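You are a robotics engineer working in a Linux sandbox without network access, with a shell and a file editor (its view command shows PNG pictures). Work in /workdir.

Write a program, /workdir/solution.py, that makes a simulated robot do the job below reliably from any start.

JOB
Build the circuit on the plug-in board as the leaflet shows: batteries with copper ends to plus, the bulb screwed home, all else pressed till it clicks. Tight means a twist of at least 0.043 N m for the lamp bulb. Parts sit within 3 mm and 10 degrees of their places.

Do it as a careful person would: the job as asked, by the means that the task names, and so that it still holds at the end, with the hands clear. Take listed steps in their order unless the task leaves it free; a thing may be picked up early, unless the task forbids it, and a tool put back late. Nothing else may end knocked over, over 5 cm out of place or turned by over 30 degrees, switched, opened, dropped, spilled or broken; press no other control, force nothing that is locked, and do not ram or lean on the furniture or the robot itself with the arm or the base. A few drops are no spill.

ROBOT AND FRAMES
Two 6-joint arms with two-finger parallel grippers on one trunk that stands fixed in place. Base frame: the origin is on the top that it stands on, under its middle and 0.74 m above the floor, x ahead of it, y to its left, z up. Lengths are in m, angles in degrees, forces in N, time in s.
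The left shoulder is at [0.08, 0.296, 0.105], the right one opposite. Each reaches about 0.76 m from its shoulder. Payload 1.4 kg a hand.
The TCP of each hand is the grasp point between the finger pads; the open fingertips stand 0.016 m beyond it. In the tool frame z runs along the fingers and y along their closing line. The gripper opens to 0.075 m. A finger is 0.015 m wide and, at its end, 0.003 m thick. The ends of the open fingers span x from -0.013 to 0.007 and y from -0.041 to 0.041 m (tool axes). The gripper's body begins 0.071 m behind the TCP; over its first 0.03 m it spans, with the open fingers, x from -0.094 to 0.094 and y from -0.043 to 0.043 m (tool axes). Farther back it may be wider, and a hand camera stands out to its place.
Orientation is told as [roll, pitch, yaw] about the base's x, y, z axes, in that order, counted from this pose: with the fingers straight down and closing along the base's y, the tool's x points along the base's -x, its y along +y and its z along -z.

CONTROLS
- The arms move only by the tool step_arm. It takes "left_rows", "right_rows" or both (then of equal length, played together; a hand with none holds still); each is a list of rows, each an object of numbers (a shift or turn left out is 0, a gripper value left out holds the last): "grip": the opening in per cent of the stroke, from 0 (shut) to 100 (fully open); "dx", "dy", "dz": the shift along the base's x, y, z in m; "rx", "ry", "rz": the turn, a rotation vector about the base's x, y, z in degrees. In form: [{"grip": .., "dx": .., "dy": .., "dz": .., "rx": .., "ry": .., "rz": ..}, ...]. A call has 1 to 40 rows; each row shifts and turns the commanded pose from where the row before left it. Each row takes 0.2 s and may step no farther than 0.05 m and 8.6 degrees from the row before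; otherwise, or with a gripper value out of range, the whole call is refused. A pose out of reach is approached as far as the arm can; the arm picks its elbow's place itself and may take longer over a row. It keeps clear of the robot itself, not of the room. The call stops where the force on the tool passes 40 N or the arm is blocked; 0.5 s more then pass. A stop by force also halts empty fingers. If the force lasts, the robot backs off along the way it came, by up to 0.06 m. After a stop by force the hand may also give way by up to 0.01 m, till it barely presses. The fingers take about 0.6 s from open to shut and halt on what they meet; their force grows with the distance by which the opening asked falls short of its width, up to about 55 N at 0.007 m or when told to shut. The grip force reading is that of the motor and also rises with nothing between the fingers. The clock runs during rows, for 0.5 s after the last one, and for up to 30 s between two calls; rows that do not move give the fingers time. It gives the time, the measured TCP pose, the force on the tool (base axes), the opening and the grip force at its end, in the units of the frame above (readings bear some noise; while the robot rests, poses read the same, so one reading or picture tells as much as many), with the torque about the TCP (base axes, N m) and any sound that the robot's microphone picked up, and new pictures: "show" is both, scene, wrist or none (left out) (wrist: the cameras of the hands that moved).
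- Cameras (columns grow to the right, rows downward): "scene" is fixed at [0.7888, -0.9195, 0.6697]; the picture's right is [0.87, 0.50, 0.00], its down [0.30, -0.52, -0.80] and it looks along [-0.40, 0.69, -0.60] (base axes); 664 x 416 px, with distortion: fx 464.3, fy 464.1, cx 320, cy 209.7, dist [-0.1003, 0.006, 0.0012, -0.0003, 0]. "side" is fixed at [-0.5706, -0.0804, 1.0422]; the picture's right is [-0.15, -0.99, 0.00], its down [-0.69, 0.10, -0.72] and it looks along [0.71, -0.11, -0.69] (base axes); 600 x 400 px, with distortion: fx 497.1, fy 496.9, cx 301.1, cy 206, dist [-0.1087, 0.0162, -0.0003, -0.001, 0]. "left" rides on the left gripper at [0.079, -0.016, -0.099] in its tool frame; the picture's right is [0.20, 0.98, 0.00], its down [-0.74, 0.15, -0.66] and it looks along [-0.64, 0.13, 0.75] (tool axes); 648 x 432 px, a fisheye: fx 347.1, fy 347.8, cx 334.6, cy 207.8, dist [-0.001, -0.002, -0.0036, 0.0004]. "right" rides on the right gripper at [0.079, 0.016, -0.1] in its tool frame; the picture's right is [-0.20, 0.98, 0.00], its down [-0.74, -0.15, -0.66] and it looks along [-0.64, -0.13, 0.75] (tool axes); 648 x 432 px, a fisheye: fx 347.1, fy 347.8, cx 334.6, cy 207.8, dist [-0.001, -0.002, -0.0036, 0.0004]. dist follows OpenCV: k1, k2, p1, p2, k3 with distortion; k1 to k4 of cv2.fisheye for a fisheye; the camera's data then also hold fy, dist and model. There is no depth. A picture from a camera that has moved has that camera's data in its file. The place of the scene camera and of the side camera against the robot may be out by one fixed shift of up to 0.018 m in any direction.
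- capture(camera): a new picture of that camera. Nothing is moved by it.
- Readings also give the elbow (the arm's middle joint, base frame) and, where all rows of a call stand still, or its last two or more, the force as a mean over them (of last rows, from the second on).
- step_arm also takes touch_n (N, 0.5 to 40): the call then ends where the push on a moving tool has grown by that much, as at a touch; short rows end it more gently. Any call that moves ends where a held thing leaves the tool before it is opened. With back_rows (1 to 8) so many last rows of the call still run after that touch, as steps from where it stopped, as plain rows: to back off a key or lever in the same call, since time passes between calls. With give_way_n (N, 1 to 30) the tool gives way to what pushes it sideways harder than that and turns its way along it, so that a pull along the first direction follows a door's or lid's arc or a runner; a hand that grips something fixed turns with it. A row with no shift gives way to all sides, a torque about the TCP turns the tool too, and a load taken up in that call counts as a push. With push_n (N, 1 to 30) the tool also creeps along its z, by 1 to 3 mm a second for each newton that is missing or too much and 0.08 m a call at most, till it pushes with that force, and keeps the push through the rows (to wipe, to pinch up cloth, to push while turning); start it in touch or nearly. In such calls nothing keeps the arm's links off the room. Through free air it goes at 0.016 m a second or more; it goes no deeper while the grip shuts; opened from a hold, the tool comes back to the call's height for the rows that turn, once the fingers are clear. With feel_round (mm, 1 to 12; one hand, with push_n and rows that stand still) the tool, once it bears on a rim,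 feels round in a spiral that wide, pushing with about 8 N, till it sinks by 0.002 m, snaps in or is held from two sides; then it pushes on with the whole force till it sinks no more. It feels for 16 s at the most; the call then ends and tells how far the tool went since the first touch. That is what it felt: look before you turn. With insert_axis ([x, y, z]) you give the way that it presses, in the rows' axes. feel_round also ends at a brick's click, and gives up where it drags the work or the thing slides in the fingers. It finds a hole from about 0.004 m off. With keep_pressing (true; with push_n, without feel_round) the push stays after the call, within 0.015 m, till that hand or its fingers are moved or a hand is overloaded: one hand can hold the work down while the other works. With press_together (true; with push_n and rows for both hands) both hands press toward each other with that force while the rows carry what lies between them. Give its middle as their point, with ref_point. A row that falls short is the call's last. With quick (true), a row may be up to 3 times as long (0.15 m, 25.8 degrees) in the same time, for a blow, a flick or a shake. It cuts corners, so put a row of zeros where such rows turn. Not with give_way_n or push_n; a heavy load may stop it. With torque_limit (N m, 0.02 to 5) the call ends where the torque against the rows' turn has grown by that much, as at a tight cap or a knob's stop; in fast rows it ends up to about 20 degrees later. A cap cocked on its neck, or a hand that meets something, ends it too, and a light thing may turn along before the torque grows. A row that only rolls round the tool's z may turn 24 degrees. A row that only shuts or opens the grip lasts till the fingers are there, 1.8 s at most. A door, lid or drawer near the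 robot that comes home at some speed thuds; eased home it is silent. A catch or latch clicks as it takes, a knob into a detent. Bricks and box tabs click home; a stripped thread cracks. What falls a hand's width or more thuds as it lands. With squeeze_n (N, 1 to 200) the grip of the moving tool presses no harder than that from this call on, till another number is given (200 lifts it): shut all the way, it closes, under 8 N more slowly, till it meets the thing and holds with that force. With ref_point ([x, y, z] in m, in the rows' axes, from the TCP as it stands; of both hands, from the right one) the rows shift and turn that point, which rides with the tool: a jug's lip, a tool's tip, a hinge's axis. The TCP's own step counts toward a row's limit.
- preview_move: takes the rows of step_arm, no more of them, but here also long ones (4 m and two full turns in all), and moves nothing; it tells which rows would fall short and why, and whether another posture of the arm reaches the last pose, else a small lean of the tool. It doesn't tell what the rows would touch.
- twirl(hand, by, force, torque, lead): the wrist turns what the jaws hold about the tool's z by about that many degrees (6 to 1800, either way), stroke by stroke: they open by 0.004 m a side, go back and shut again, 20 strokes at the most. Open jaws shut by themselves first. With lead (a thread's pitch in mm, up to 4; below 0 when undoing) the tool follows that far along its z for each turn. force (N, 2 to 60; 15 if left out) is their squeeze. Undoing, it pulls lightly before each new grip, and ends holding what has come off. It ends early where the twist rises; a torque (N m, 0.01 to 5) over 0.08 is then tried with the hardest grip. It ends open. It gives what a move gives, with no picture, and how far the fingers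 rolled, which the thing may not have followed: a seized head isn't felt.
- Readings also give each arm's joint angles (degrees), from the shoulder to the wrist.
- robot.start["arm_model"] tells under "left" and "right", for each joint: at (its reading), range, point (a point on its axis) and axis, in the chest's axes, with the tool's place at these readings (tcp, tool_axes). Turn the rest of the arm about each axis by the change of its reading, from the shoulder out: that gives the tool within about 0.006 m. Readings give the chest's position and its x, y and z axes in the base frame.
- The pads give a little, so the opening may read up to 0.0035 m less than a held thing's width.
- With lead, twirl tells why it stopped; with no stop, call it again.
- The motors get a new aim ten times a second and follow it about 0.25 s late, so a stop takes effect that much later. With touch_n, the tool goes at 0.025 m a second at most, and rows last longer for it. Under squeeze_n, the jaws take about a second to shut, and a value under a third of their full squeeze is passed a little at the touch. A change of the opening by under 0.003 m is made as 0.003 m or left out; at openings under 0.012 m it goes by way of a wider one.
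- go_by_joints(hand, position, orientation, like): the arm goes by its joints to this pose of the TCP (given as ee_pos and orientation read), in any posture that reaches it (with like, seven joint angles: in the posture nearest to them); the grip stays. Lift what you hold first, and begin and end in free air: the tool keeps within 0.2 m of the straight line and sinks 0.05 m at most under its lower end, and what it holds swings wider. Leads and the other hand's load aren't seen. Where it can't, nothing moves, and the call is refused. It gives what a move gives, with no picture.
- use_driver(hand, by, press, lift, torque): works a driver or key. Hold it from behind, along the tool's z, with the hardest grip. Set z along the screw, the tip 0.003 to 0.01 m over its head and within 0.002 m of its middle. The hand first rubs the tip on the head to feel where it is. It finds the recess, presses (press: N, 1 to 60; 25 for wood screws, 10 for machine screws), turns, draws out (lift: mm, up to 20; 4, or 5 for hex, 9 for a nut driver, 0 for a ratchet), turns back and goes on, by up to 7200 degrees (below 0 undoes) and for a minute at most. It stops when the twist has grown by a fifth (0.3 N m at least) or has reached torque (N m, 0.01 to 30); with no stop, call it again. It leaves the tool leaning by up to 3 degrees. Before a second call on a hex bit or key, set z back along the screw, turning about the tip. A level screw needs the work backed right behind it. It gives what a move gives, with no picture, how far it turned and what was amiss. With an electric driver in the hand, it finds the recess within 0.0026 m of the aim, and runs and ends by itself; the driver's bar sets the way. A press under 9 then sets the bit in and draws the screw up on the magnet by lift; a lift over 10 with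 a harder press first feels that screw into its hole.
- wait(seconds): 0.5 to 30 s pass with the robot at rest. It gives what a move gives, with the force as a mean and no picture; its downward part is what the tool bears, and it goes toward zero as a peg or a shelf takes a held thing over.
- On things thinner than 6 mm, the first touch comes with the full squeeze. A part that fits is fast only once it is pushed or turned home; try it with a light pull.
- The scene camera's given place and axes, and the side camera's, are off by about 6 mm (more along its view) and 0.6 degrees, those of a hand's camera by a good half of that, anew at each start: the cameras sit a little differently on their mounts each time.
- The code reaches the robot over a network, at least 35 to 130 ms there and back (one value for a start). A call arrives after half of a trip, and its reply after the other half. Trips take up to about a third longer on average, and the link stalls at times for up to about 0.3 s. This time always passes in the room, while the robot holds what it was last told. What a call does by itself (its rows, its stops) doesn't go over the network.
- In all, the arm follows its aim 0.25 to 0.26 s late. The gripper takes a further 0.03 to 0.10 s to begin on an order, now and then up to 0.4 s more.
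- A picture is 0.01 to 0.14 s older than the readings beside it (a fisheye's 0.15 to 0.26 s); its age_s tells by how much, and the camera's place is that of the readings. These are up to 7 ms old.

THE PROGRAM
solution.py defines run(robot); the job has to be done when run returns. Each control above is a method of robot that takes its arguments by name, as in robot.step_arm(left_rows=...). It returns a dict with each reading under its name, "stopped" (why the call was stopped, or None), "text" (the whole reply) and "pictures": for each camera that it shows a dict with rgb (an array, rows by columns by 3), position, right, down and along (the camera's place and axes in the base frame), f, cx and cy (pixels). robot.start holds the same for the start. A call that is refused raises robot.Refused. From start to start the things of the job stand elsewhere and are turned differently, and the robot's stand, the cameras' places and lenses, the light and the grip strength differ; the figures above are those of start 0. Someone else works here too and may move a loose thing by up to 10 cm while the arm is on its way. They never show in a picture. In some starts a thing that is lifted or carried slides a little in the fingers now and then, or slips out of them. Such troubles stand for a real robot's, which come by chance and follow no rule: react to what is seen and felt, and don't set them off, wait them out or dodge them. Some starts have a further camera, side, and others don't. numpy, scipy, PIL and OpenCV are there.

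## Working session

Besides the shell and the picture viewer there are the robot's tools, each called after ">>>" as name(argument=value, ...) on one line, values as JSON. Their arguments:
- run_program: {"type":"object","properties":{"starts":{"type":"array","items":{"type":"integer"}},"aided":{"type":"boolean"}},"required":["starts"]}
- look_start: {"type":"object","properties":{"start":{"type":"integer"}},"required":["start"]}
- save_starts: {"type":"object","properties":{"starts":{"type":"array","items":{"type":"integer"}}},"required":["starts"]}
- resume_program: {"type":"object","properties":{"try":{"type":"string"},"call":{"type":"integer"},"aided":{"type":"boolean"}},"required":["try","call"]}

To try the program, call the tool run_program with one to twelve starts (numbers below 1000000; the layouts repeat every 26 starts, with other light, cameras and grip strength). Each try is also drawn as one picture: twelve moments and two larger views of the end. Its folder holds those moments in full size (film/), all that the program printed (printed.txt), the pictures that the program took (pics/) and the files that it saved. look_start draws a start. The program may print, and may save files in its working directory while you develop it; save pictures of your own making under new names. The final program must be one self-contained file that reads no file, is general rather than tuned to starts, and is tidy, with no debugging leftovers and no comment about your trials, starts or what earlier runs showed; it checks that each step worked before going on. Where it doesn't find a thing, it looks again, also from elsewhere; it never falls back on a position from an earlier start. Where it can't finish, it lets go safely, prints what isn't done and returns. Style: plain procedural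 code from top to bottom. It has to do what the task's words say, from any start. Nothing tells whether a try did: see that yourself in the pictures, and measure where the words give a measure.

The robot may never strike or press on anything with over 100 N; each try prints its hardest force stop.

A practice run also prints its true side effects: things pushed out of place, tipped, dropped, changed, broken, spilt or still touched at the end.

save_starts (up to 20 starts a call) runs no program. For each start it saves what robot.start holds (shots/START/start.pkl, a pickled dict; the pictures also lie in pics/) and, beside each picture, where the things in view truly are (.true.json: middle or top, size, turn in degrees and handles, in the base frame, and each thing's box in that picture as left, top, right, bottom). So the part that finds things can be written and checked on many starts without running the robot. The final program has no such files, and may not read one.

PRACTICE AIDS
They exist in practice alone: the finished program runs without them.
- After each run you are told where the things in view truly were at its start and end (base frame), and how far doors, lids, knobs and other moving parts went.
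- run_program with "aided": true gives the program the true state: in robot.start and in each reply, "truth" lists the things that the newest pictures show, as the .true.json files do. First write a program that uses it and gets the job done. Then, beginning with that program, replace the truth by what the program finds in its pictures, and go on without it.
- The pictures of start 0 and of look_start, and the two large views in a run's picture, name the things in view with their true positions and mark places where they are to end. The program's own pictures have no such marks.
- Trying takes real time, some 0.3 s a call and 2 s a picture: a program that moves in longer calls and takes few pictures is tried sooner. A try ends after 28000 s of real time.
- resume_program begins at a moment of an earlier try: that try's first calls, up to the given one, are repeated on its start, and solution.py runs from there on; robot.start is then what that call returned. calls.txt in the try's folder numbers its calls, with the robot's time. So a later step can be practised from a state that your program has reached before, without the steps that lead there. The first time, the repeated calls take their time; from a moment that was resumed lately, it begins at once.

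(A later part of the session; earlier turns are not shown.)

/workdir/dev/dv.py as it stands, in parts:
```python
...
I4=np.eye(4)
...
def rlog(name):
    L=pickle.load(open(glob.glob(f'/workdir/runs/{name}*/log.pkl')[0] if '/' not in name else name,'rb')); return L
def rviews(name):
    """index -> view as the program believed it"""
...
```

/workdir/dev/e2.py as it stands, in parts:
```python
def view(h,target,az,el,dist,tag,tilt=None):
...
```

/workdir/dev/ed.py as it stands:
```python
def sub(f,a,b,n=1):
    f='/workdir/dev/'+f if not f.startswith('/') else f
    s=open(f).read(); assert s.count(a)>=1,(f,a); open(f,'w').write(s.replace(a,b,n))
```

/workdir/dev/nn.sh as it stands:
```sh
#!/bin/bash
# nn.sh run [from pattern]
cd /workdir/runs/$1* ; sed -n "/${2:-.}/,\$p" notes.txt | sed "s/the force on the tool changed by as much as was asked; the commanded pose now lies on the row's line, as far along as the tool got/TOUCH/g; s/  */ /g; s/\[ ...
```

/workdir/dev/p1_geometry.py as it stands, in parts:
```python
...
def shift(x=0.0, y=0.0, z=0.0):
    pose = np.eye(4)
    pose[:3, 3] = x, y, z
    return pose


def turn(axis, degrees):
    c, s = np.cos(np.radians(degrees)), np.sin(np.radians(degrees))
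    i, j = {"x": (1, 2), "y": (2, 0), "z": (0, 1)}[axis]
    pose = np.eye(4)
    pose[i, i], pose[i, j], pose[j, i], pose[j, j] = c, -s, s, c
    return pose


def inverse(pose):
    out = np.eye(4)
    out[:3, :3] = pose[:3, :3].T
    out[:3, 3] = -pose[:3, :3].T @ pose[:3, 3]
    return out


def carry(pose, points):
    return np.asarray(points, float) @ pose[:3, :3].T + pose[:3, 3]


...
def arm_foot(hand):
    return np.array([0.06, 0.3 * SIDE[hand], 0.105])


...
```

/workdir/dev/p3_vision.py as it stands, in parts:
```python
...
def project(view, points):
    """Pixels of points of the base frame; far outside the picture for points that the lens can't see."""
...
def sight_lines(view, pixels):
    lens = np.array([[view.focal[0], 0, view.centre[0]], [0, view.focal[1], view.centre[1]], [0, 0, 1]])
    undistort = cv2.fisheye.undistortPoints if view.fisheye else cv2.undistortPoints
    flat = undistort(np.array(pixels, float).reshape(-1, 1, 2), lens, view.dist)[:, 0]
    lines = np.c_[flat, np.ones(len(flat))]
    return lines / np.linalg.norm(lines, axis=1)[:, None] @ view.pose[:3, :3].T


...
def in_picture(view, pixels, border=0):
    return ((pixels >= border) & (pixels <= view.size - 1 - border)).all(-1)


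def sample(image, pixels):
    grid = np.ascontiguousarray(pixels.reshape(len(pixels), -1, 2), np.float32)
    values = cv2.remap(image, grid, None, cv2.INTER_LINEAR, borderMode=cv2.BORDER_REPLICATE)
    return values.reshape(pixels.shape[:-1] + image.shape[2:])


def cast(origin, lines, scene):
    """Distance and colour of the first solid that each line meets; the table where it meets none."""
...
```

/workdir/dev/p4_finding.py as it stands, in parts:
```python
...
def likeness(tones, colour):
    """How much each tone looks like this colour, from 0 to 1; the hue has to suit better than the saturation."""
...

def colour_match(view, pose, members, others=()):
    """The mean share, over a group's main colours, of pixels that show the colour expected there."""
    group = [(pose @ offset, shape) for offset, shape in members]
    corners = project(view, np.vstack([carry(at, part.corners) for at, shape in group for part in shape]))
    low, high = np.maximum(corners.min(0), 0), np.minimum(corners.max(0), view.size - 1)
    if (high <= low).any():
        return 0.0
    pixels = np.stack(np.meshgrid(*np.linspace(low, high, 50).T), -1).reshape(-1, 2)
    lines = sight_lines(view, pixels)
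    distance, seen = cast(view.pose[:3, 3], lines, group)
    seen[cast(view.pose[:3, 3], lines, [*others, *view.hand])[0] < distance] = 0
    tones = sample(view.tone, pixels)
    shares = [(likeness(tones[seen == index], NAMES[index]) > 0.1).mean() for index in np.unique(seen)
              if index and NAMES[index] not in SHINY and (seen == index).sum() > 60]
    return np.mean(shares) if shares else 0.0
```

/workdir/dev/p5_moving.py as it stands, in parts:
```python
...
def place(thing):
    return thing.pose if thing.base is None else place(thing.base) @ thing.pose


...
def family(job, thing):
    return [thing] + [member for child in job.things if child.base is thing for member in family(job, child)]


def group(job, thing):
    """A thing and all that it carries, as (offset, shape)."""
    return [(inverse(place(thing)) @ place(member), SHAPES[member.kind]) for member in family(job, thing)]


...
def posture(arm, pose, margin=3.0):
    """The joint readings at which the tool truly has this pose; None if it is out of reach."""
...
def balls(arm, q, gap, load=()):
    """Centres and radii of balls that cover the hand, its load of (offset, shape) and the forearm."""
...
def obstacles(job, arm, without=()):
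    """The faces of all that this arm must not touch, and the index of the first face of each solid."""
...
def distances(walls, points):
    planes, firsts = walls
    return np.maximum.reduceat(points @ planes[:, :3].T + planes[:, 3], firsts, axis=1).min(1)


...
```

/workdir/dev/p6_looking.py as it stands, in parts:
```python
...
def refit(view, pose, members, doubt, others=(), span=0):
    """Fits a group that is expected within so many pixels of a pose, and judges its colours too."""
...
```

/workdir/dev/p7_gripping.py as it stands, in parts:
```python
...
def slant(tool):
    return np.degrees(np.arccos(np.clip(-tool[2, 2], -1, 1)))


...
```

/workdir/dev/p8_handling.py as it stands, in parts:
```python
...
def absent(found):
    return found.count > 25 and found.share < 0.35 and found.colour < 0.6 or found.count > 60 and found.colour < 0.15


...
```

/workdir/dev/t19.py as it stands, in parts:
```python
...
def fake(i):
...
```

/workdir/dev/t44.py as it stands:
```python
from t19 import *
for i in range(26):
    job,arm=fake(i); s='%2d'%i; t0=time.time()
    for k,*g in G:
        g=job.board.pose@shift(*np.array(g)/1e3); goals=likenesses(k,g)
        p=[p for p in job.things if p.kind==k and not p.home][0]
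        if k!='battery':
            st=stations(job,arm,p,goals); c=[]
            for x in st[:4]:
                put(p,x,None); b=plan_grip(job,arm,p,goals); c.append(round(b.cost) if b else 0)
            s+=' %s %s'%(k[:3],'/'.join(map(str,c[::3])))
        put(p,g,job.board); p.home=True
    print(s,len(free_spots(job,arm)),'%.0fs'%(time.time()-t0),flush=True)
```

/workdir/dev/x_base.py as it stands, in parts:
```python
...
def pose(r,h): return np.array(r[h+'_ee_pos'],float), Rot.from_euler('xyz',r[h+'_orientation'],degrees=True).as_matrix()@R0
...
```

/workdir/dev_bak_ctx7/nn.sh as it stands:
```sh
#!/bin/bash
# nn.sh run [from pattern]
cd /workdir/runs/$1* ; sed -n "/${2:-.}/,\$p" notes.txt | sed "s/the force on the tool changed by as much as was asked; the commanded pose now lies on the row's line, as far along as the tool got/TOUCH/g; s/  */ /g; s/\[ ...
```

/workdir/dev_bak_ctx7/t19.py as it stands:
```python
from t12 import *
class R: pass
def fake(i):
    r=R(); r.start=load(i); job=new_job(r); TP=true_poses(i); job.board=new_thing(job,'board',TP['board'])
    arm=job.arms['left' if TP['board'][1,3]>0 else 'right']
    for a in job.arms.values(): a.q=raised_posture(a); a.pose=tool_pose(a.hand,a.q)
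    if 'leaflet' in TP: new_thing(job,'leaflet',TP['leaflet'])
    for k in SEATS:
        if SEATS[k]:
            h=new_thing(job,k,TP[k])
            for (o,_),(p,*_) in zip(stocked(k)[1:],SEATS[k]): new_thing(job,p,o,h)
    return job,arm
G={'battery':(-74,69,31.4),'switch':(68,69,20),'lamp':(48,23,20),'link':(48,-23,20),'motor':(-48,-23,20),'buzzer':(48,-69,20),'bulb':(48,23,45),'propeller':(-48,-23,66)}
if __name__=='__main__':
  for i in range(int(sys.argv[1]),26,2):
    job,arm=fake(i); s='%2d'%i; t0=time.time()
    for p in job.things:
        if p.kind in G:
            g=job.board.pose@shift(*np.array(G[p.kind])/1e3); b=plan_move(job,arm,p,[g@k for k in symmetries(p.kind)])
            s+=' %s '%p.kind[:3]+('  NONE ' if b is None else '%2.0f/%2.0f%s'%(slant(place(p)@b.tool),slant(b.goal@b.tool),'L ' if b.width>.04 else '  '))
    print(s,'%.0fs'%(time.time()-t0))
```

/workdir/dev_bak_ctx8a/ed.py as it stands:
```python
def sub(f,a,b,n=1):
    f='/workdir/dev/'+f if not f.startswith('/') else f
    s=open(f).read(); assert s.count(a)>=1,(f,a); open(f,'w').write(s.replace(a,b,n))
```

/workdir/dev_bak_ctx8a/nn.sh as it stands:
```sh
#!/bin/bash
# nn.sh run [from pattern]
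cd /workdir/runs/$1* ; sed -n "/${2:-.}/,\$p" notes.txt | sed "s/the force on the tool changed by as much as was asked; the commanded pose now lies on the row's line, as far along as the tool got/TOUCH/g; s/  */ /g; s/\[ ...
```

```bash
cd /workdir/dev; ./nn.sh 026_start227 "checkpoint step8" 150 | grep -v "patches" | head -44; echo; ./nn.sh 026_start230 . 150 | head -40
```

```text
290 t369 checkpoint step8
290 t369 plan_grip link slant 44.7 skew 0.0 cost 73.53 w 22.0 way [-21.99 19.95 30. ]
293 t373 follow large holder [-3.3 2.14 -0.46 0.03 -0.47 -0.2 ] 0.67 390 0.69 z 1.39
293 t373 refit_part link [-1.25 1.06 0.38 -0.02 0. 0.86] 0.28 157 0.42
293 t373 take Trouble: the link isn't where it was
293 t373 advance Trouble: the link isn't where it was
297 t376 refit_part link [0.23 -2.97 0.38 0.07 0.01 -0.16] 0.76 100 0.44
297 t376 identify link False [657.91 -290.45 27.85] tilt 0.52 large holder
297 t376 identify link False [657.91 -290.45 27.85] tilt 0.52 large holder
299 t380 identify link False [657.91 -290.45 27.85] tilt 0.52 large holder
299 t380 identify link False [657.91 -290.45 27.85] tilt 0.52 large holder
304 t388 identify link False [657.91 -290.45 27.85] tilt 0.52 large holder
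304 t388 identify link False [657.91 -290.45 27.85] tilt 0.52 large holder
306 t392 identify link False [657.91 -290.45 27.85] tilt 0.52 large holder
306 t392 identify link False [657.91 -290.45 27.85] tilt 0.52 large holder
308 t396 identify link False [657.91 -290.45 27.85] tilt 0.52 large holder
308 t396 identify link False [657.91 -290.45 27.85] tilt 0.52 large holder
310 t401 identify link False [657.91 -290.45 27.85] tilt 0.52 large holder
310 t401 identify link False [657.91 -290.45 27.85] tilt 0.52 large holder
312 t406 identify link False [657.91 -290.45 27.85] tilt 0.52 large holder
312 t406 identify link False [657.91 -290.45 27.85] tilt 0.52 large holder
320 t416 identify link False [657.91 -290.45 27.85] tilt 0.52 large holder
320 t416 identify link False [657.91 -290.45 27.85] tilt 0.52 large holder
324 t422 identify link False [657.91 -290.45 27.85] tilt 0.52 large holder
324 t422 identify link False [657.91 -290.45 27.85] tilt 0.52 large holder
326 t428 identify link False [657.91 -290.45 27.85] tilt 0.52 large holder
326 t428 identify link False [657.91 -290.45 27.85] tilt 0.52 large holder
328 t434 follow board [1.21 -0.7 -0.31 0.1 -0.06 -0.17] 0.71 1489 0.78 z 0.3
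328 t434 identify link False [657.91 -290.45 27.85] tilt 0.52 large holder
328 t434 identify link False [657.91 -290.45 27.85] tilt 0.52 large holder
330 t440 identify link False [657.91 -290.45 27.85] tilt 0.52 large holder
330 t440 identify link False [657.91 -290.45 27.85] tilt 0.52 large holder
338 t456 identify link False [657.91 -290.45 27.85] tilt 0.52 large holder
338 t456 identify link False [657.91 -290.45 27.85] tilt 0.52 large holder
340 t460 identify link False [657.91 -290.45 27.85] tilt 0.52 large holder
340 t460 identify link False [657.91 -290.45 27.85] tilt 0.52 large holder
344 t471 identify link False [657.91 -290.45 27.85] tilt 0.52 large holder
344 t471 identify link False [657.91 -290.45 27.85] tilt 0.52 large holder
346 t476 identify link False [657.91 -290.45 27.85] tilt 0.52 large holder
346 t476 identify link False [657.91 -290.45 27.85] tilt 0.52 large holder
348 t483 follow board [-1.01 0.1 -0.17 -0.02 -0.04 0.14] 0.68 1501 0.82 z 0.13
348 t483 identify link False [657.91 -290.45 27.85] tilt 0.52 large holder
348 t483 identify link False [657.91 -290.45 27.85] tilt 0.52 large holder
352 t494 identify link False [657.91 -290.45 27.85] tilt 0.52 large holder

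4 t6 detect board fixed [342.67 263.31 0.01] -120.72 share 0.69 262 col 0.69
4 t6 detect board fixed [347.68 268.21 -0.02] -120.71 share 0.7 212 col 0.63
6 t10 detect board wrist [346.55 265.25 -0.16] -118.24 share 0.91 1283 col 0.79
6 t10 learn board [346.55 265.25 -0.16] -118.24 share 0.91 1283 col 0.79 [-0. -0.02 0.01 0.29 2.94 -0.05]
8 t16 learn board [350.01 288.17 0.67] -118.57 share 0.53 1171 col 0.52 [-0. 0.55 0.45 0.19 3.58 -1.58]
10 t21 learn board [347.68 282.69 1.81] -119.85 share 0.71 1097 col 0.61 [-0. 0.5 0.77 0.03 3.38 -1.63]
12 t23 learn board [343.27 284.44 -3. ] -119.64 share 0.65 1195 col 0.75 [-0. 0.24 1.19 -0.11 3.38 -1.49]
14 t26 learn board [348.67 284.25 2.45] -119.82 share 0.7 1291 col 0.77 [0. -0.01 0.92 -0.2 3.41 -1.28]
16 t30 learn board [345.84 283.35 -0.11] -119.45 share 0.73 1199 col 0.82 [0. -0.01 0.87 -0.21 3.4 -1.26]
18 t35 learn board [343.33 282.98 0.86] -119.66 share 0.78 1241 col 0.8 [0. -0.07 0.79 -0.03 3.37 -1.19]
20 t37 learn board [345.26 283.64 0.19] -119.46 share 0.96 800 col 0.99 [-0. -0.16 0.75 0.11 3.41 -1.25]
20 t37 detect board fixed [342.67 263.31 0.01] -120.72 share 0.69 262 col 0.69
20 t37 detect board fixed [347.68 268.21 -0.02] -120.71 share 0.7 212 col 0.63
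20 t37 detect leaflet fixed None
20 t37 detect leaflet fixed None
20 t37 detect leaflet wrist None
20 t37 detect leaflet wrist None
20 t37 detect leaflet wrist None
20 t37 detect leaflet wrist None
20 t37 detect leaflet wrist [402.52 164.16 3.19] 53.42 share 0.54 263 col 0.89
20 t37 detect leaflet wrist None
20 t37 detect leaflet wrist None
20 t37 detect large holder fixed [191.85 73.03 0.01] -137.19 share 0.9 87 col 0.75
20 t37 detect small holder fixed [512.8 466.5 0.01] -148.21 share 0.92 89 col 0.88
20 t37 detect battery holder fixed None
20 t37 detect bulb holder fixed None
20 t37 detect battery holder fixed None
20 t37 detect bulb holder fixed None
20 t37 detect battery holder wrist None
20 t37 detect bulb holder wrist [621.68 584.32 0.29] -154.18 share 0.66 127 col 0.8
20 t37 detect battery holder wrist None
20 t37 detect battery holder wrist None
20 t37 detect battery holder wrist [586.19 552.06 6.69] -58.84 share 0.61 61 col 0.96
20 t37 checkpoint step0
22 t47 detect battery holder wrist None
22 t47 follow battery holder None
24 t48 detect battery holder wrist None
24 t48 follow battery holder None
27 t52 detect battery holder fixed None
27 t52 detect battery holder fixed None
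```

```bash
cd /workdir/dev; pkill -f t44.py
cat > t45.py <<'E'
from t19 import *
def parts_clear(walls,arm,q,gap):
    hand,fore,_=balls(arm,q,gap); d=np.minimum(distances(walls,hand[:,:3]),hand[:,2])-hand[:,3]
    n=2*len(FINGER_BALLS); tip=np.zeros(len(d),bool); tip[FINGERTIPS]=True
    low=np.zeros(len(d),bool); low[:n]=np.tile(FINGER_BALLS[:,2],2)>-.02
    return d[tip].min()+BRUSH, d[low&~tip].min(), d[~low].min()
for i in map(int,sys.argv[1:]):
    job,arm=fake(i); s='%2d'%i
    for p in [p for p in job.things if p.kind=='battery']:
        walls=obstacles(job,arm,[p]); start=place(p); s+=' |r%.0f'%(np.linalg.norm((start[:3,3]-arm_foot(arm.hand))[:2])*1e3)
        for opening in (.024,.020):
          best={}
          for skew in (0,-7,7,-14,14):
            for x in (-.008,-.004,0,.004,.008):
              for roll in range(-70,71,5):
                for yaw in (0,180):
                  for tilt in range(-65,66,5):
                    tool=start@turn('z',skew)@shift(x)@turn('x',roll)@turn('z',yaw)@shift(z=.004)@turn('y',tilt)@FINGERS_DOWN@shift(z=-PAD)
                    if not 20<slant(tool)<70 or tool[:2,2]@(start[:2,3]-arm_foot(arm.hand)[:2])<0: continue
                    q=posture(arm,tool)
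                    if q is None: continue
                    a,b,c=parts_clear(walls,arm,q,opening)
                    if min(a,b)>.0005 and c>best.get(abs(skew),(-1,))[0]: best[abs(skew)]=(c,slant(tool),roll)
          s+='  '+' '.join('%3.0f(%2.0f)'%(best[k][0]*1e3,best[k][1]) if k in best else '   -   ' for k in (0,7,14))
    print(s,flush=True)
E
(timeout 560 python t45.py 1 2 4 5 6 9 > /tmp/a0 & timeout 560 python t45.py 24 11 17 18 20 3 > /tmp/a1; wait); cat /tmp/a0 /tmp/a1
```

```text
 1 |r681   10(55)  14(50)  13(51)   10(55)  14(51)  14(51) |r694   11(52)  11(52)  13(54)   12(52)  12(52)  12(54)
 2 |r696  -12(57)  -8(55)  -1(68)   -3(62)  -5(69)  -2(52) |r713    4(59)  10(58)   5(61)    4(59)   6(58)   5(57)
 4 |r643    5(51)   9(51)   9(40)    5(51)   2(48)   9(40) |r645    6(60)  10(50)  15(40)    6(63)  10(50)  15(40)
 5 |r670   -8(54)  -4(50)   2(48)   -4(58)  -2(60)   2(48) |r682    4(51)   4(51)   4(51)    5(51)   2(48)   5(51)
 6 |r671    5(46)  11(51)  13(51)    5(46)  11(51)  14(47) |r688   13(51)  13(51)  13(54)   14(51)  14(51)  12(54)
 9 |r664   13(44)  15(50)  13(51)   13(44)  16(50)  14(47) |r687   11(52)  13(51)  13(54)   12(52)  14(51)  13(51)
24 |r673    0(63)   1(63)   1(47)    1(69)   1(67)   1(47) |r678   -6(50)   1(48)   7(48)   -6(50)   1(48)   7(48)
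11 |r687   14(48)  16(48)  17(48)   14(50)  15(51)  16(51) |r719    6(58)   7(61)   3(60)    4(60)   3(57)   4(63)
17 |r673   11(51)  17(50)  15(50)   11(51)  17(50)  16(50) |r685   15(50)  17(50)  15(50)   16(50)  17(50)  17(50)
18 |r690   17(40)  17(40)  17(40)   17(45)  17(40)  18(40) |r733   -7(55)  -7(55)  -1(66)   -5(55)   1(66)  -0(66)
20 |r689   13(51)  15(51)  16(50)   13(52)  14(51)  15(52) |r715    6(58)   6(54)   4(57)    5(55)   6(57)   6(57)
 3 |r646   14(45)  15(44)  16(42)   14(38)  14(44)  15(47) |r674    4(45)   9(46)  13(54)    4(45)   9(46)  12(54)
```

```bash
cd /workdir/dev
cat > t46.py <<'E'
from t19 import *
def W(solids):
    planes=[part.planes@inverse(pose) for pose,shape in solids for part in shape if not part.printed]
    return np.vstack(planes),np.cumsum([0]+[len(f) for f in planes[:-1]])
n=2*len(FINGER_BALLS)
for i in map(int,sys.argv[1:]):
    job,arm=fake(i); s='%2d'%i; big=[t for t in job.things if t.kind=='large holder'][0]; fam=family(job,big)
    cands=[]
    for p in [p for p in job.things if p.kind=='battery']:
        walls=obstacles(job,arm,[p,*fam]); start=place(p); C=[]
        for skew in (0,-7,7):
            for x in (-.005,0,.005):
              for roll in range(-60,61,5):
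                for yaw in (0,180):
                  for tilt in range(-60,61,5):
                    tool=start@turn('z',skew)@shift(x)@turn('x',roll)@turn('z',yaw)@shift(z=.004)@turn('y',tilt)@FINGERS_DOWN@shift(z=-PAD)
                    if not 20<slant(tool)<65 or tool[:2,2]@(start[:2,3]-arm_foot(arm.hand)[:2])<0: continue
                    q=posture(arm,tool)
                    if q is None: continue
                    hand,fore,_=balls(arm,q,.024); d=np.minimum(distances(walls,hand[:,:3]),hand[:,2])-hand[:,3]; d[FINGERTIPS]+=BRUSH
                    if d.min()>.0005 and d[n:].min()>.003: C.append((hand[n-6:],d[n:].min(),slant(tool),skew))
        cands.append(C); s+=' | r%.0f n%d free %2.0f'%(np.linalg.norm((start[:3,3]-arm_foot(arm.hand))[:2])*1e3,len(C),max([c[1] for c in C]+[0])*1e3)
    def best(C,T):
        if not C: return -99
        H=np.vstack([c[0] for c in C]); P=carry(inverse(T),H[:,:3])
        b=(distances(wb,P)-H[:,3]).reshape(len(C),-1).min(1); h=(distances(wh,P)-H[:,3]).reshape(len(C),-1).min(1)
        return np.minimum(b,h+.008).max()*1e3
    wb=W([(t.pose,SHAPES[t.kind]) for t in fam[1:]]); wh=W([(I4,SHAPES['large holder'])])
    s+='  now %s'%np.round([best(C,big.pose) for C in cands])
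    oth=obstacles(job,arm,fam); rim=np.array([(a,b,.01) for a in np.linspace(-.072,.072,9) for b in np.linspace(-.072,.072,9) if max(abs(a),abs(b))>.07])
    out=[]
    for a in range(0,360,30):
        for rot in (0,-15,15):
            T=shift(*carry(turn('z',a),(.038,0,0)))@big.pose@turn('z',rot)
            if distances(oth,carry(T,rim)).min()>.008: out.append((min([best(C,T) for C in cands if C] or [-99]),a,rot))
    s+=' gap %.0f shoved %s norot %s'%(distances(oth,carry(big.pose,rim)).min()*1e3,np.round(max(out)),np.round(max([o for o in out if o[2]==0] or [(0,0,0)])))
    print(s,flush=True)
E
(timeout 560 python t46.py 1 2 4 5 6 9 0 10 12 15 > /tmp/a0 & timeout 560 python t46.py 24 11 17 18 20 3 7 21 25 23 > /tmp/a1; wait); cat /tmp/a0 /tmp/a1
```

```text
 1 | r681 n191 free 33 | r694 n97 free 28  now [30. 62.] gap 37 shoved [ 67. 210. -15.] norot [ 67. 210.   0.]
 2 | r696 n109 free 28 | r713 n32 free 21  now [-4. 30.] gap 34 shoved [ 37. 210. -15.] norot [ 26. 210.   0.]
 4 | r643 n465 free 44 | r645 n447 free 43  now [ 7. 10.] gap 21 shoved [ 21. 210. -15.] norot [ 16. 210.   0.]
 5 | r670 n266 free 37 | r682 n158 free 34  now [-2. 10.] gap 22 shoved [  7. 330. -15.] norot [  7. 330.   0.]
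 6 | r671 n259 free 41 | r688 n127 free 32  now [22. 54.] gap 56 shoved [ 65. 210. -15.] norot [ 57. 210.   0.]
 9 | r664 n296 free 52 | r687 n130 free 40  now [37. 44.] gap 40 shoved [ 68. 210. -15.] norot [ 51. 240.   0.]
 0 | r596 n802 free 72 | r627 n423 free 60  now [49. 27.] gap 25 shoved [ 36. 180. -15.] norot [ 34. 240.   0.]
10 | r656 n757 free 57 | r695 n80 free 33  now [55. 76.] gap 53 shoved [ 93. 210. -15.] norot [ 92. 210.   0.]
12 | r623 n575 free 60 | r650 n302 free 51  now [34. 21.] gap 40 shoved [ 29. 180.   0.] norot [ 29. 180.   0.]
15 | r621 n588 free 60 | r646 n323 free 57  now [20. 28.] gap 36 shoved [ 30. 210. -15.] norot [30. 90.  0.]
24 | r673 n255 free 28 | r678 n203 free 28  now [6. 1.] gap 21 shoved [  8. 180. -15.] norot [  2. 210.   0.]
11 | r687 n188 free 45 | r719 n20 free 26  now [59. 63.] gap 31 shoved [ 84. 180. -15.] norot [ 74. 210.   0.]
17 | r673 n245 free 34 | r685 n146 free 31  now [36. 71.] gap 24 shoved [ 79. 210. -15.] norot [ 73. 240.   0.]
18 | r690 n433 free 52 | r733 n0 free  0  now [ 79. -99.] gap 24 shoved [ 91. 210. -15.] norot [ 89. 210.   0.]
20 | r689 n161 free 41 | r715 n23 free 24  now [71. 59.] gap 30 shoved [100. 210. -15.] norot [ 80. 240.   0.]
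 3 | r646 n405 free 57 | r674 n178 free 44  now [24. 10.] gap 20 shoved [ 30. 210.   0.] norot [ 30. 210.   0.]
 7 | r618 n633 free 57 | r619 n630 free 57  now [30. 19.] gap 31 shoved [ 42. 180. -15.] norot [34. 60.  0.]
21 | r602 n753 free 66 | r621 n522 free 60  now [26. 23.] gap 30 shoved [ 27. 240.   0.] norot [ 27. 240.   0.]
25 | r638 n497 free 57 | r670 n195 free 44  now [30. 38.] gap 34 shoved [ 42. 210. -15.] norot [ 39. 210.   0.]
23 | r570 n997 free 71 | r595 n654 free 64  now [59. 87.] gap 38 shoved [107. 240.  15.] norot [ 92. 210.   0.]
```

```bash
cd /workdir/dev; python - <<'E'
s=open('t46.py').read()
a=s.index("    def best(C,T)")
s=s[:a].replace("for skew in (0,-7,7)","for skew in (0,-7,7,-14,14)")+'''    wh=W([(big.pose,SHAPES['large holder'])]); ws=[W([(place(t),SHAPES[t.kind])]) for t in fam[1:]]
    for C in cands:
        s+='\\n    '
        for sk in (0,7,14):
            D=[c for c in C if abs(c[3])==sk]
            if not D: s+=' | -'; continue
            H=np.vstack([c[0] for c in D]); f=lambda w:(distances(w,H[:,:3])-H[:,3]).reshape(len(D),-1).min(1)*1e3
            h=f(wh); b=np.array([f(w) for w in ws]); k=np.minimum(h,12).__add__(np.clip(b.min(0),-20,15)*.01).argmax(); k2=np.minimum(h+8,b.min(0)).argmax()
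            s+=' | h%3.0f sl%2.0f b%s  both h%3.0f b%3.0f'%(h[k],D[k][2],np.round(b[:,k]).astype(int),h[k2],b[:,k2].min())
    print(s,flush=True)
'''
open('t47.py','w').write(s)
E
(timeout 560 python t47.py 2 4 5  > /tmp/a0 & timeout 560 python t47.py 24 3 18 > /tmp/a1; wait); cat /tmp/a0 /tmp/a1
```

```text
 2 | r696 n155 free 33 | r713 n40 free 21
     | h -1 sl57 b[ 80  43  52 -13]  both h-18 b-10 | h  2 sl54 b[ 89  53  49 -17]  both h-11 b -4 | h  7 sl55 b[ 95  47  55 -11]  both h -4 b 17
     | h  7 sl60 b[91 47 56 28]  both h  7 b 28 | h 19 sl57 b[94 67 53 40]  both h 22 b 42 | h 28 sl58 b[90 51 66 43]  both h 28 b 43
 4 | r643 n739 free 47 | r645 n699 free 47
     | h 13 sl44 b[64 21 45  3]  both h -1 b  7 | h 13 sl44 b[66 34 37 -1]  both h  7 b  7 | h 18 sl40 b[66 16 55  7]  both h  4 b  8
     | h 17 sl41 b[75 63 27 -3]  both h  6 b 10 | h 13 sl44 b[76 66 22  3]  both h  2 b 14 | h 17 sl41 b[91 89 25 13]  both h  9 b 18
 5 | r670 n410 free 41 | r682 n241 free 34
     | h  8 sl48 b[ 34 -11  65  42]  both h  2 b -8 | h 11 sl51 b[ 34 -12  65  42]  both h -4 b -2 | h 14 sl48 b[42 -8 62 31]  both h -0 b  3
     | h  2 sl54 b[43  3 48 12]  both h  2 b  3 | h  8 sl48 b[56 24 45  2]  both h  7 b 10 | h 11 sl51 b[64 25 55  5]  both h 11 b  5
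24 | r673 n386 free 34 | r678 n311 free 34
     | h -3 sl63 b[ 78  -2 106  62]  both h -3 b  0 | h  2 sl48 b[64 -8 84 45]  both h  1 b  6 | h  8 sl48 b[ 65 -10  80  38]  both h -1 b 10
     | h -2 sl52 b[ 55 -17  63  25]  both h -6 b -5 | h  2 sl54 b[ 55 -11  60  22]  both h  2 b  1 | h  8 sl48 b[52  9 50  7]  both h  8 b  7
 3 | r646 n663 free 57 | r674 n281 free 44
     | h 31 sl38 b[59 22 56 23]  both h 31 b 22 | h 37 sl38 b[67 28 57 24]  both h 37 b 24 | h 37 sl38 b[77 44 58 17]  both h 41 b 27
     | h 24 sl45 b[88 51 61  4]  both h 24 b  4 | h 28 sl46 b[96 53 71  8]  both h  2 b 23 | h 18 sl57 b[96 47 72 36]  both h 18 b 36
18 | r690 n706 free 52 | r733 n0 free  0
     | h 35 sl61 b[151 121  94  56]  both h 67 b 72 | h 30 sl57 b[148 113  89  51]  both h 71 b 81 | h 19 sl50 b[145 110  82  39]  both h 58 b 79
     | - | - | -
```

```bash
cd /workdir/dev; cp -r /workdir/dev /workdir/dev_bak_ctx9a
python - <<'E'
from ed import sub
s=open('p4_finding.py').read()
a=s.index('def colour_match')
s=s[:a]+'''def covered(view, group, others):
    """For pixels where a group is to be seen: their tones, its colours there, and the colours of what it hides."""
    corners = project(view, np.vstack([carry(pose, part.corners) for pose, shape in group for part in shape]))
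    low, high = np.clip([corners.min(0), corners.max(0)], 0, view.size - 1)
    pixels = np.stack(np.meshgrid(*np.linspace(low, high, 50).T), -1).reshape(-1, 2)
    lines = sight_lines(view, pixels)
    distance, own = cast(view.pose[:3, 3], lines, group)
    depth, hidden = cast(view.pose[:3, 3], lines, [*others, *view.hand])
    shown = (distance < depth) & (high > low).all()
    return sample(view.tone, pixels)[shown], own[shown], hidden[shown]


def colour_match(view, pose, members, others=()):
    """The mean share, over a group's main colours, of pixels that show the colour expected there."""
    tones, own, _ = covered(view, [(pose @ offset, shape) for offset, shape in members], others)
    shares = [(likeness(tones[own == index], NAMES[index]) > 0.1).mean() for index in np.unique(own)
              if NAMES[index] not in SHINY and (own == index).sum() > 60]
    return np.mean(shares) if shares else 0.0


def see_through(view, group, others):
    """The share of a group's pixels that show the wood or the board behind it rather than the group."""
    tones, own, hidden = covered(view, group, others)
    fits = np.array([likeness(tones, name) for name in NAMES])
    telling = np.isin(np.array(NAMES)[hidden], ("wood", "white")) & (np.linalg.norm(TONES[own] - TONES[hidden], axis=1) > FAINT)
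    bare = fits[hidden, np.arange(len(own))] > np.maximum(fits[own, np.arange(len(own))], 0.05)
    return bare[telling].mean() if telling.sum() > 150 else 0.0
'''
open('p4_finding.py','w').write(s)
E
cat > t48.py <<'E'
from dv import *
import sys
for run in sys.argv[1:]:
    V=rviews(run); L=rlog(run); P=[];A=[]
    for i,v in V.items():
        if 'watch' not in L[i-1][1] or run.endswith('227') and i>350: continue
        T=v.after; pad=carry(v.tool,(0,0,.03))
        def near(T): return min((np.linalg.norm(p[:3,3]-pad),j) for j,(k,p,b) in enumerate(T) if k not in SEATS)
        if len(v.before)>len(T): T=v.before
        j=near(T)[1]; k,p,b=T[j]; oth=[(pp,SHAPES[kk]) for jj,(kk,pp,bb) in enumerate(T) if jj!=j]
        st=see_through(v,[(p,SHAPES[k])],oth); f=refit(v,p,[(I4,SHAPES[k])],CLOSE,oth)
        P.append((st,i,k[:3],round(f.share,2),round(float(f.colour),2)))
        if b and b!='tool' and b!='board':   # a phantom in an emptied seat
            h=[pp for kk,pp,bb in T if kk==b][0]
            for kk,x,y,z in SEATS[b]:
                pp=h@shift(x/1e3,y/1e3,z/1e3)
                if min(np.linalg.norm(q[:3,3]-pp[:3,3]) for k2,q,_ in T if k2 not in SEATS)>.015 and in_picture(v,project(v,pp[:3,3]),30):
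                    al=[(q,SHAPES[k2]) for k2,q,_ in T]; f=refit(v,pp,[(I4,SHAPES[kk])],CLOSE,al)
                    A.append((round(see_through(v,[(pp,SHAPES[kk])],al),2),i,kk[:3],round(f.share,2),round(float(f.colour),2)))
    print(run,len(P),'present worst:',[(round(float(a[0]),2),*a[1:]) for a in sorted(P)[-4:]].__repr__().replace('np.float64',''))
    print('    absent',len(A),'median',np.median([a[0] for a in A] or [0]),'worst',sorted(A)[:3].__repr__().replace('np.float64',''),'max share',max([a[3] for a in A] or [0]))
E
(python t48.py 024_start101 024_start106 024_start118 024_start120 > /tmp/a0 2>&1 & python t48.py 026_start213 026_start232 026_start227 026_start219 > /tmp/a1 2>&1; wait); cat /tmp/a0 /tmp/a1
```

```text
024_start101 44 present worst: [(0.11, 267, 'lin', (0.8), 0.6), (0.11, 177, 'lin', (0.78), 0.79), (0.17, 152, 'lin', (0.8), 0.84), (0.17, 150, 'lin', (0.79), 0.85)]
    absent 18 median 0.985 worst [((0.85), 387, 'bul', (0.54), 0.0), ((0.85), 389, 'bul', (0.12), 0.0), ((0.9), 67, 'bat', (0.0), 0.5)] max share 0.54
024_start106 48 present worst: [(0.12, 177, 'lin', (0.81), 0.84), (0.13, 225, 'mot', (0.83), 0.87), (0.16, 175, 'lin', (0.8), 0.87), (0.19, 227, 'mot', (0.71), 0.85)]
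    absent 18 median 0.98 worst [((0.76), 227, 'lin', (1.0), 0.0), ((0.82), 385, 'bul', (0.22), 0.0), ((0.83), 387, 'bul', (0.08), 0.0)] max share 1.0
024_start118 32 present worst: [(0.17, 142, 'lin', (0.79), 0.77), (0.18, 114, 'lin', (0.8), 0.85), (0.18, 140, 'lin', (0.8), 0.82), (0.19, 235, 'lin', (0.79), 0.81)]
    absent 19 median 0.98 worst [((0.82), 328, 'bul', (0.62), 0.0), ((0.83), 330, 'bul', (0.49), 0.0), ((0.96), 46, 'bat', (0.02), 0.5)] max share 0.62
024_start120 36 present worst: [(0.18, 134, 'lin', (0.86), 0.87), (0.19, 136, 'lin', (0.86), 0.63), (0.87, 238, 'bul', (0.4), 0.83), (0.9, 236, 'bul', (0.6), 0.85)]
    absent 15 median 0.98 worst [(0.0, 193, 'mot', (0.0), 0.0), (0.0, 311, 'bul', (0.08), 0.04), ((0.72), 309, 'bul', (0.13), 0.0)] max share 0.13bash:  6668 Killed                     python t48.py 026_start213 026_start232 026_start227 026_start219 > /tmp/a1 2>&1
```

```bash
cd /workdir/dev; free -g | head -2; for r in 026_start213 026_start232 026_start227 026_start219; do python t48.py $r 2>&1 | cut -c1-260; done
```

```text
               total        used        free      shared  buff/cache   available
Mem:               3           0           3           0           0           3
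026_start213 15 present worst: [(0.02, 62, 'bat', (0.31), 0.65), (0.03, 98, 'bat', (0.02), 0.08), (0.05, 67, 'bat', (0.56), 0.8), (0.12, 105, 'bat', (0.06), 0.07)]
    absent 4 median 0.88 worst [((0.87), 62, 'bat', (0.0), 0.5), ((0.88), 60, 'bat', (0.0), 0.5), ((0.88), 65, 'bat', (0.0), 0.5)] max share 0.0
026_start232 21 present worst: [(0.01, 109, 'bat', (0.64), 0.92), (0.01, 107, 'bat', (0.87), 0.94), (0.03, 92, 'bat', (0.44), 0.78), (0.98, 141, 'swi', (0.0), 0.0)]
    absent 2 median 0.92 worst [((0.91), 109, 'bat', (0.0), 0.5), ((0.93), 107, 'bat', (0.0), 0.5)] max share 0.0
026_start227 34 present worst: [(0.11, 137, 'lin', (0.82), 0.77), (0.13, 135, 'lin', (0.84), 0.91), (0.14, 191, 'lin', (0.91), 0.63), (0.16, 193, 'lin', (0.82), 0.57)]
    absent 14 median 0.99 worst [((0.97), 293, 'lam', (0.08), 0.01), ((0.98), 48, 'bat', (0.0), 0.5), ((0.98), 272, 'mot', (0.0), 0.0)] max share 0.08
026_start219 61 present worst: [(0.1, 260, 'lin', (0.73), 0.53), (0.16, 156, 'lin', (0.78), 0.88), (0.16, 158, 'lin', (0.8), 0.84), (0.38, 94, 'bat', (0.18), 0.81)]
    absent 18 median 0.99 worst [((0.82), 468, 'bul', (0.6), 0.0), ((0.83), 470, 'bul', (0.44), 0.0), ((0.94), 75, 'bat', (0.0), 0.0)] max share 0.6
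```

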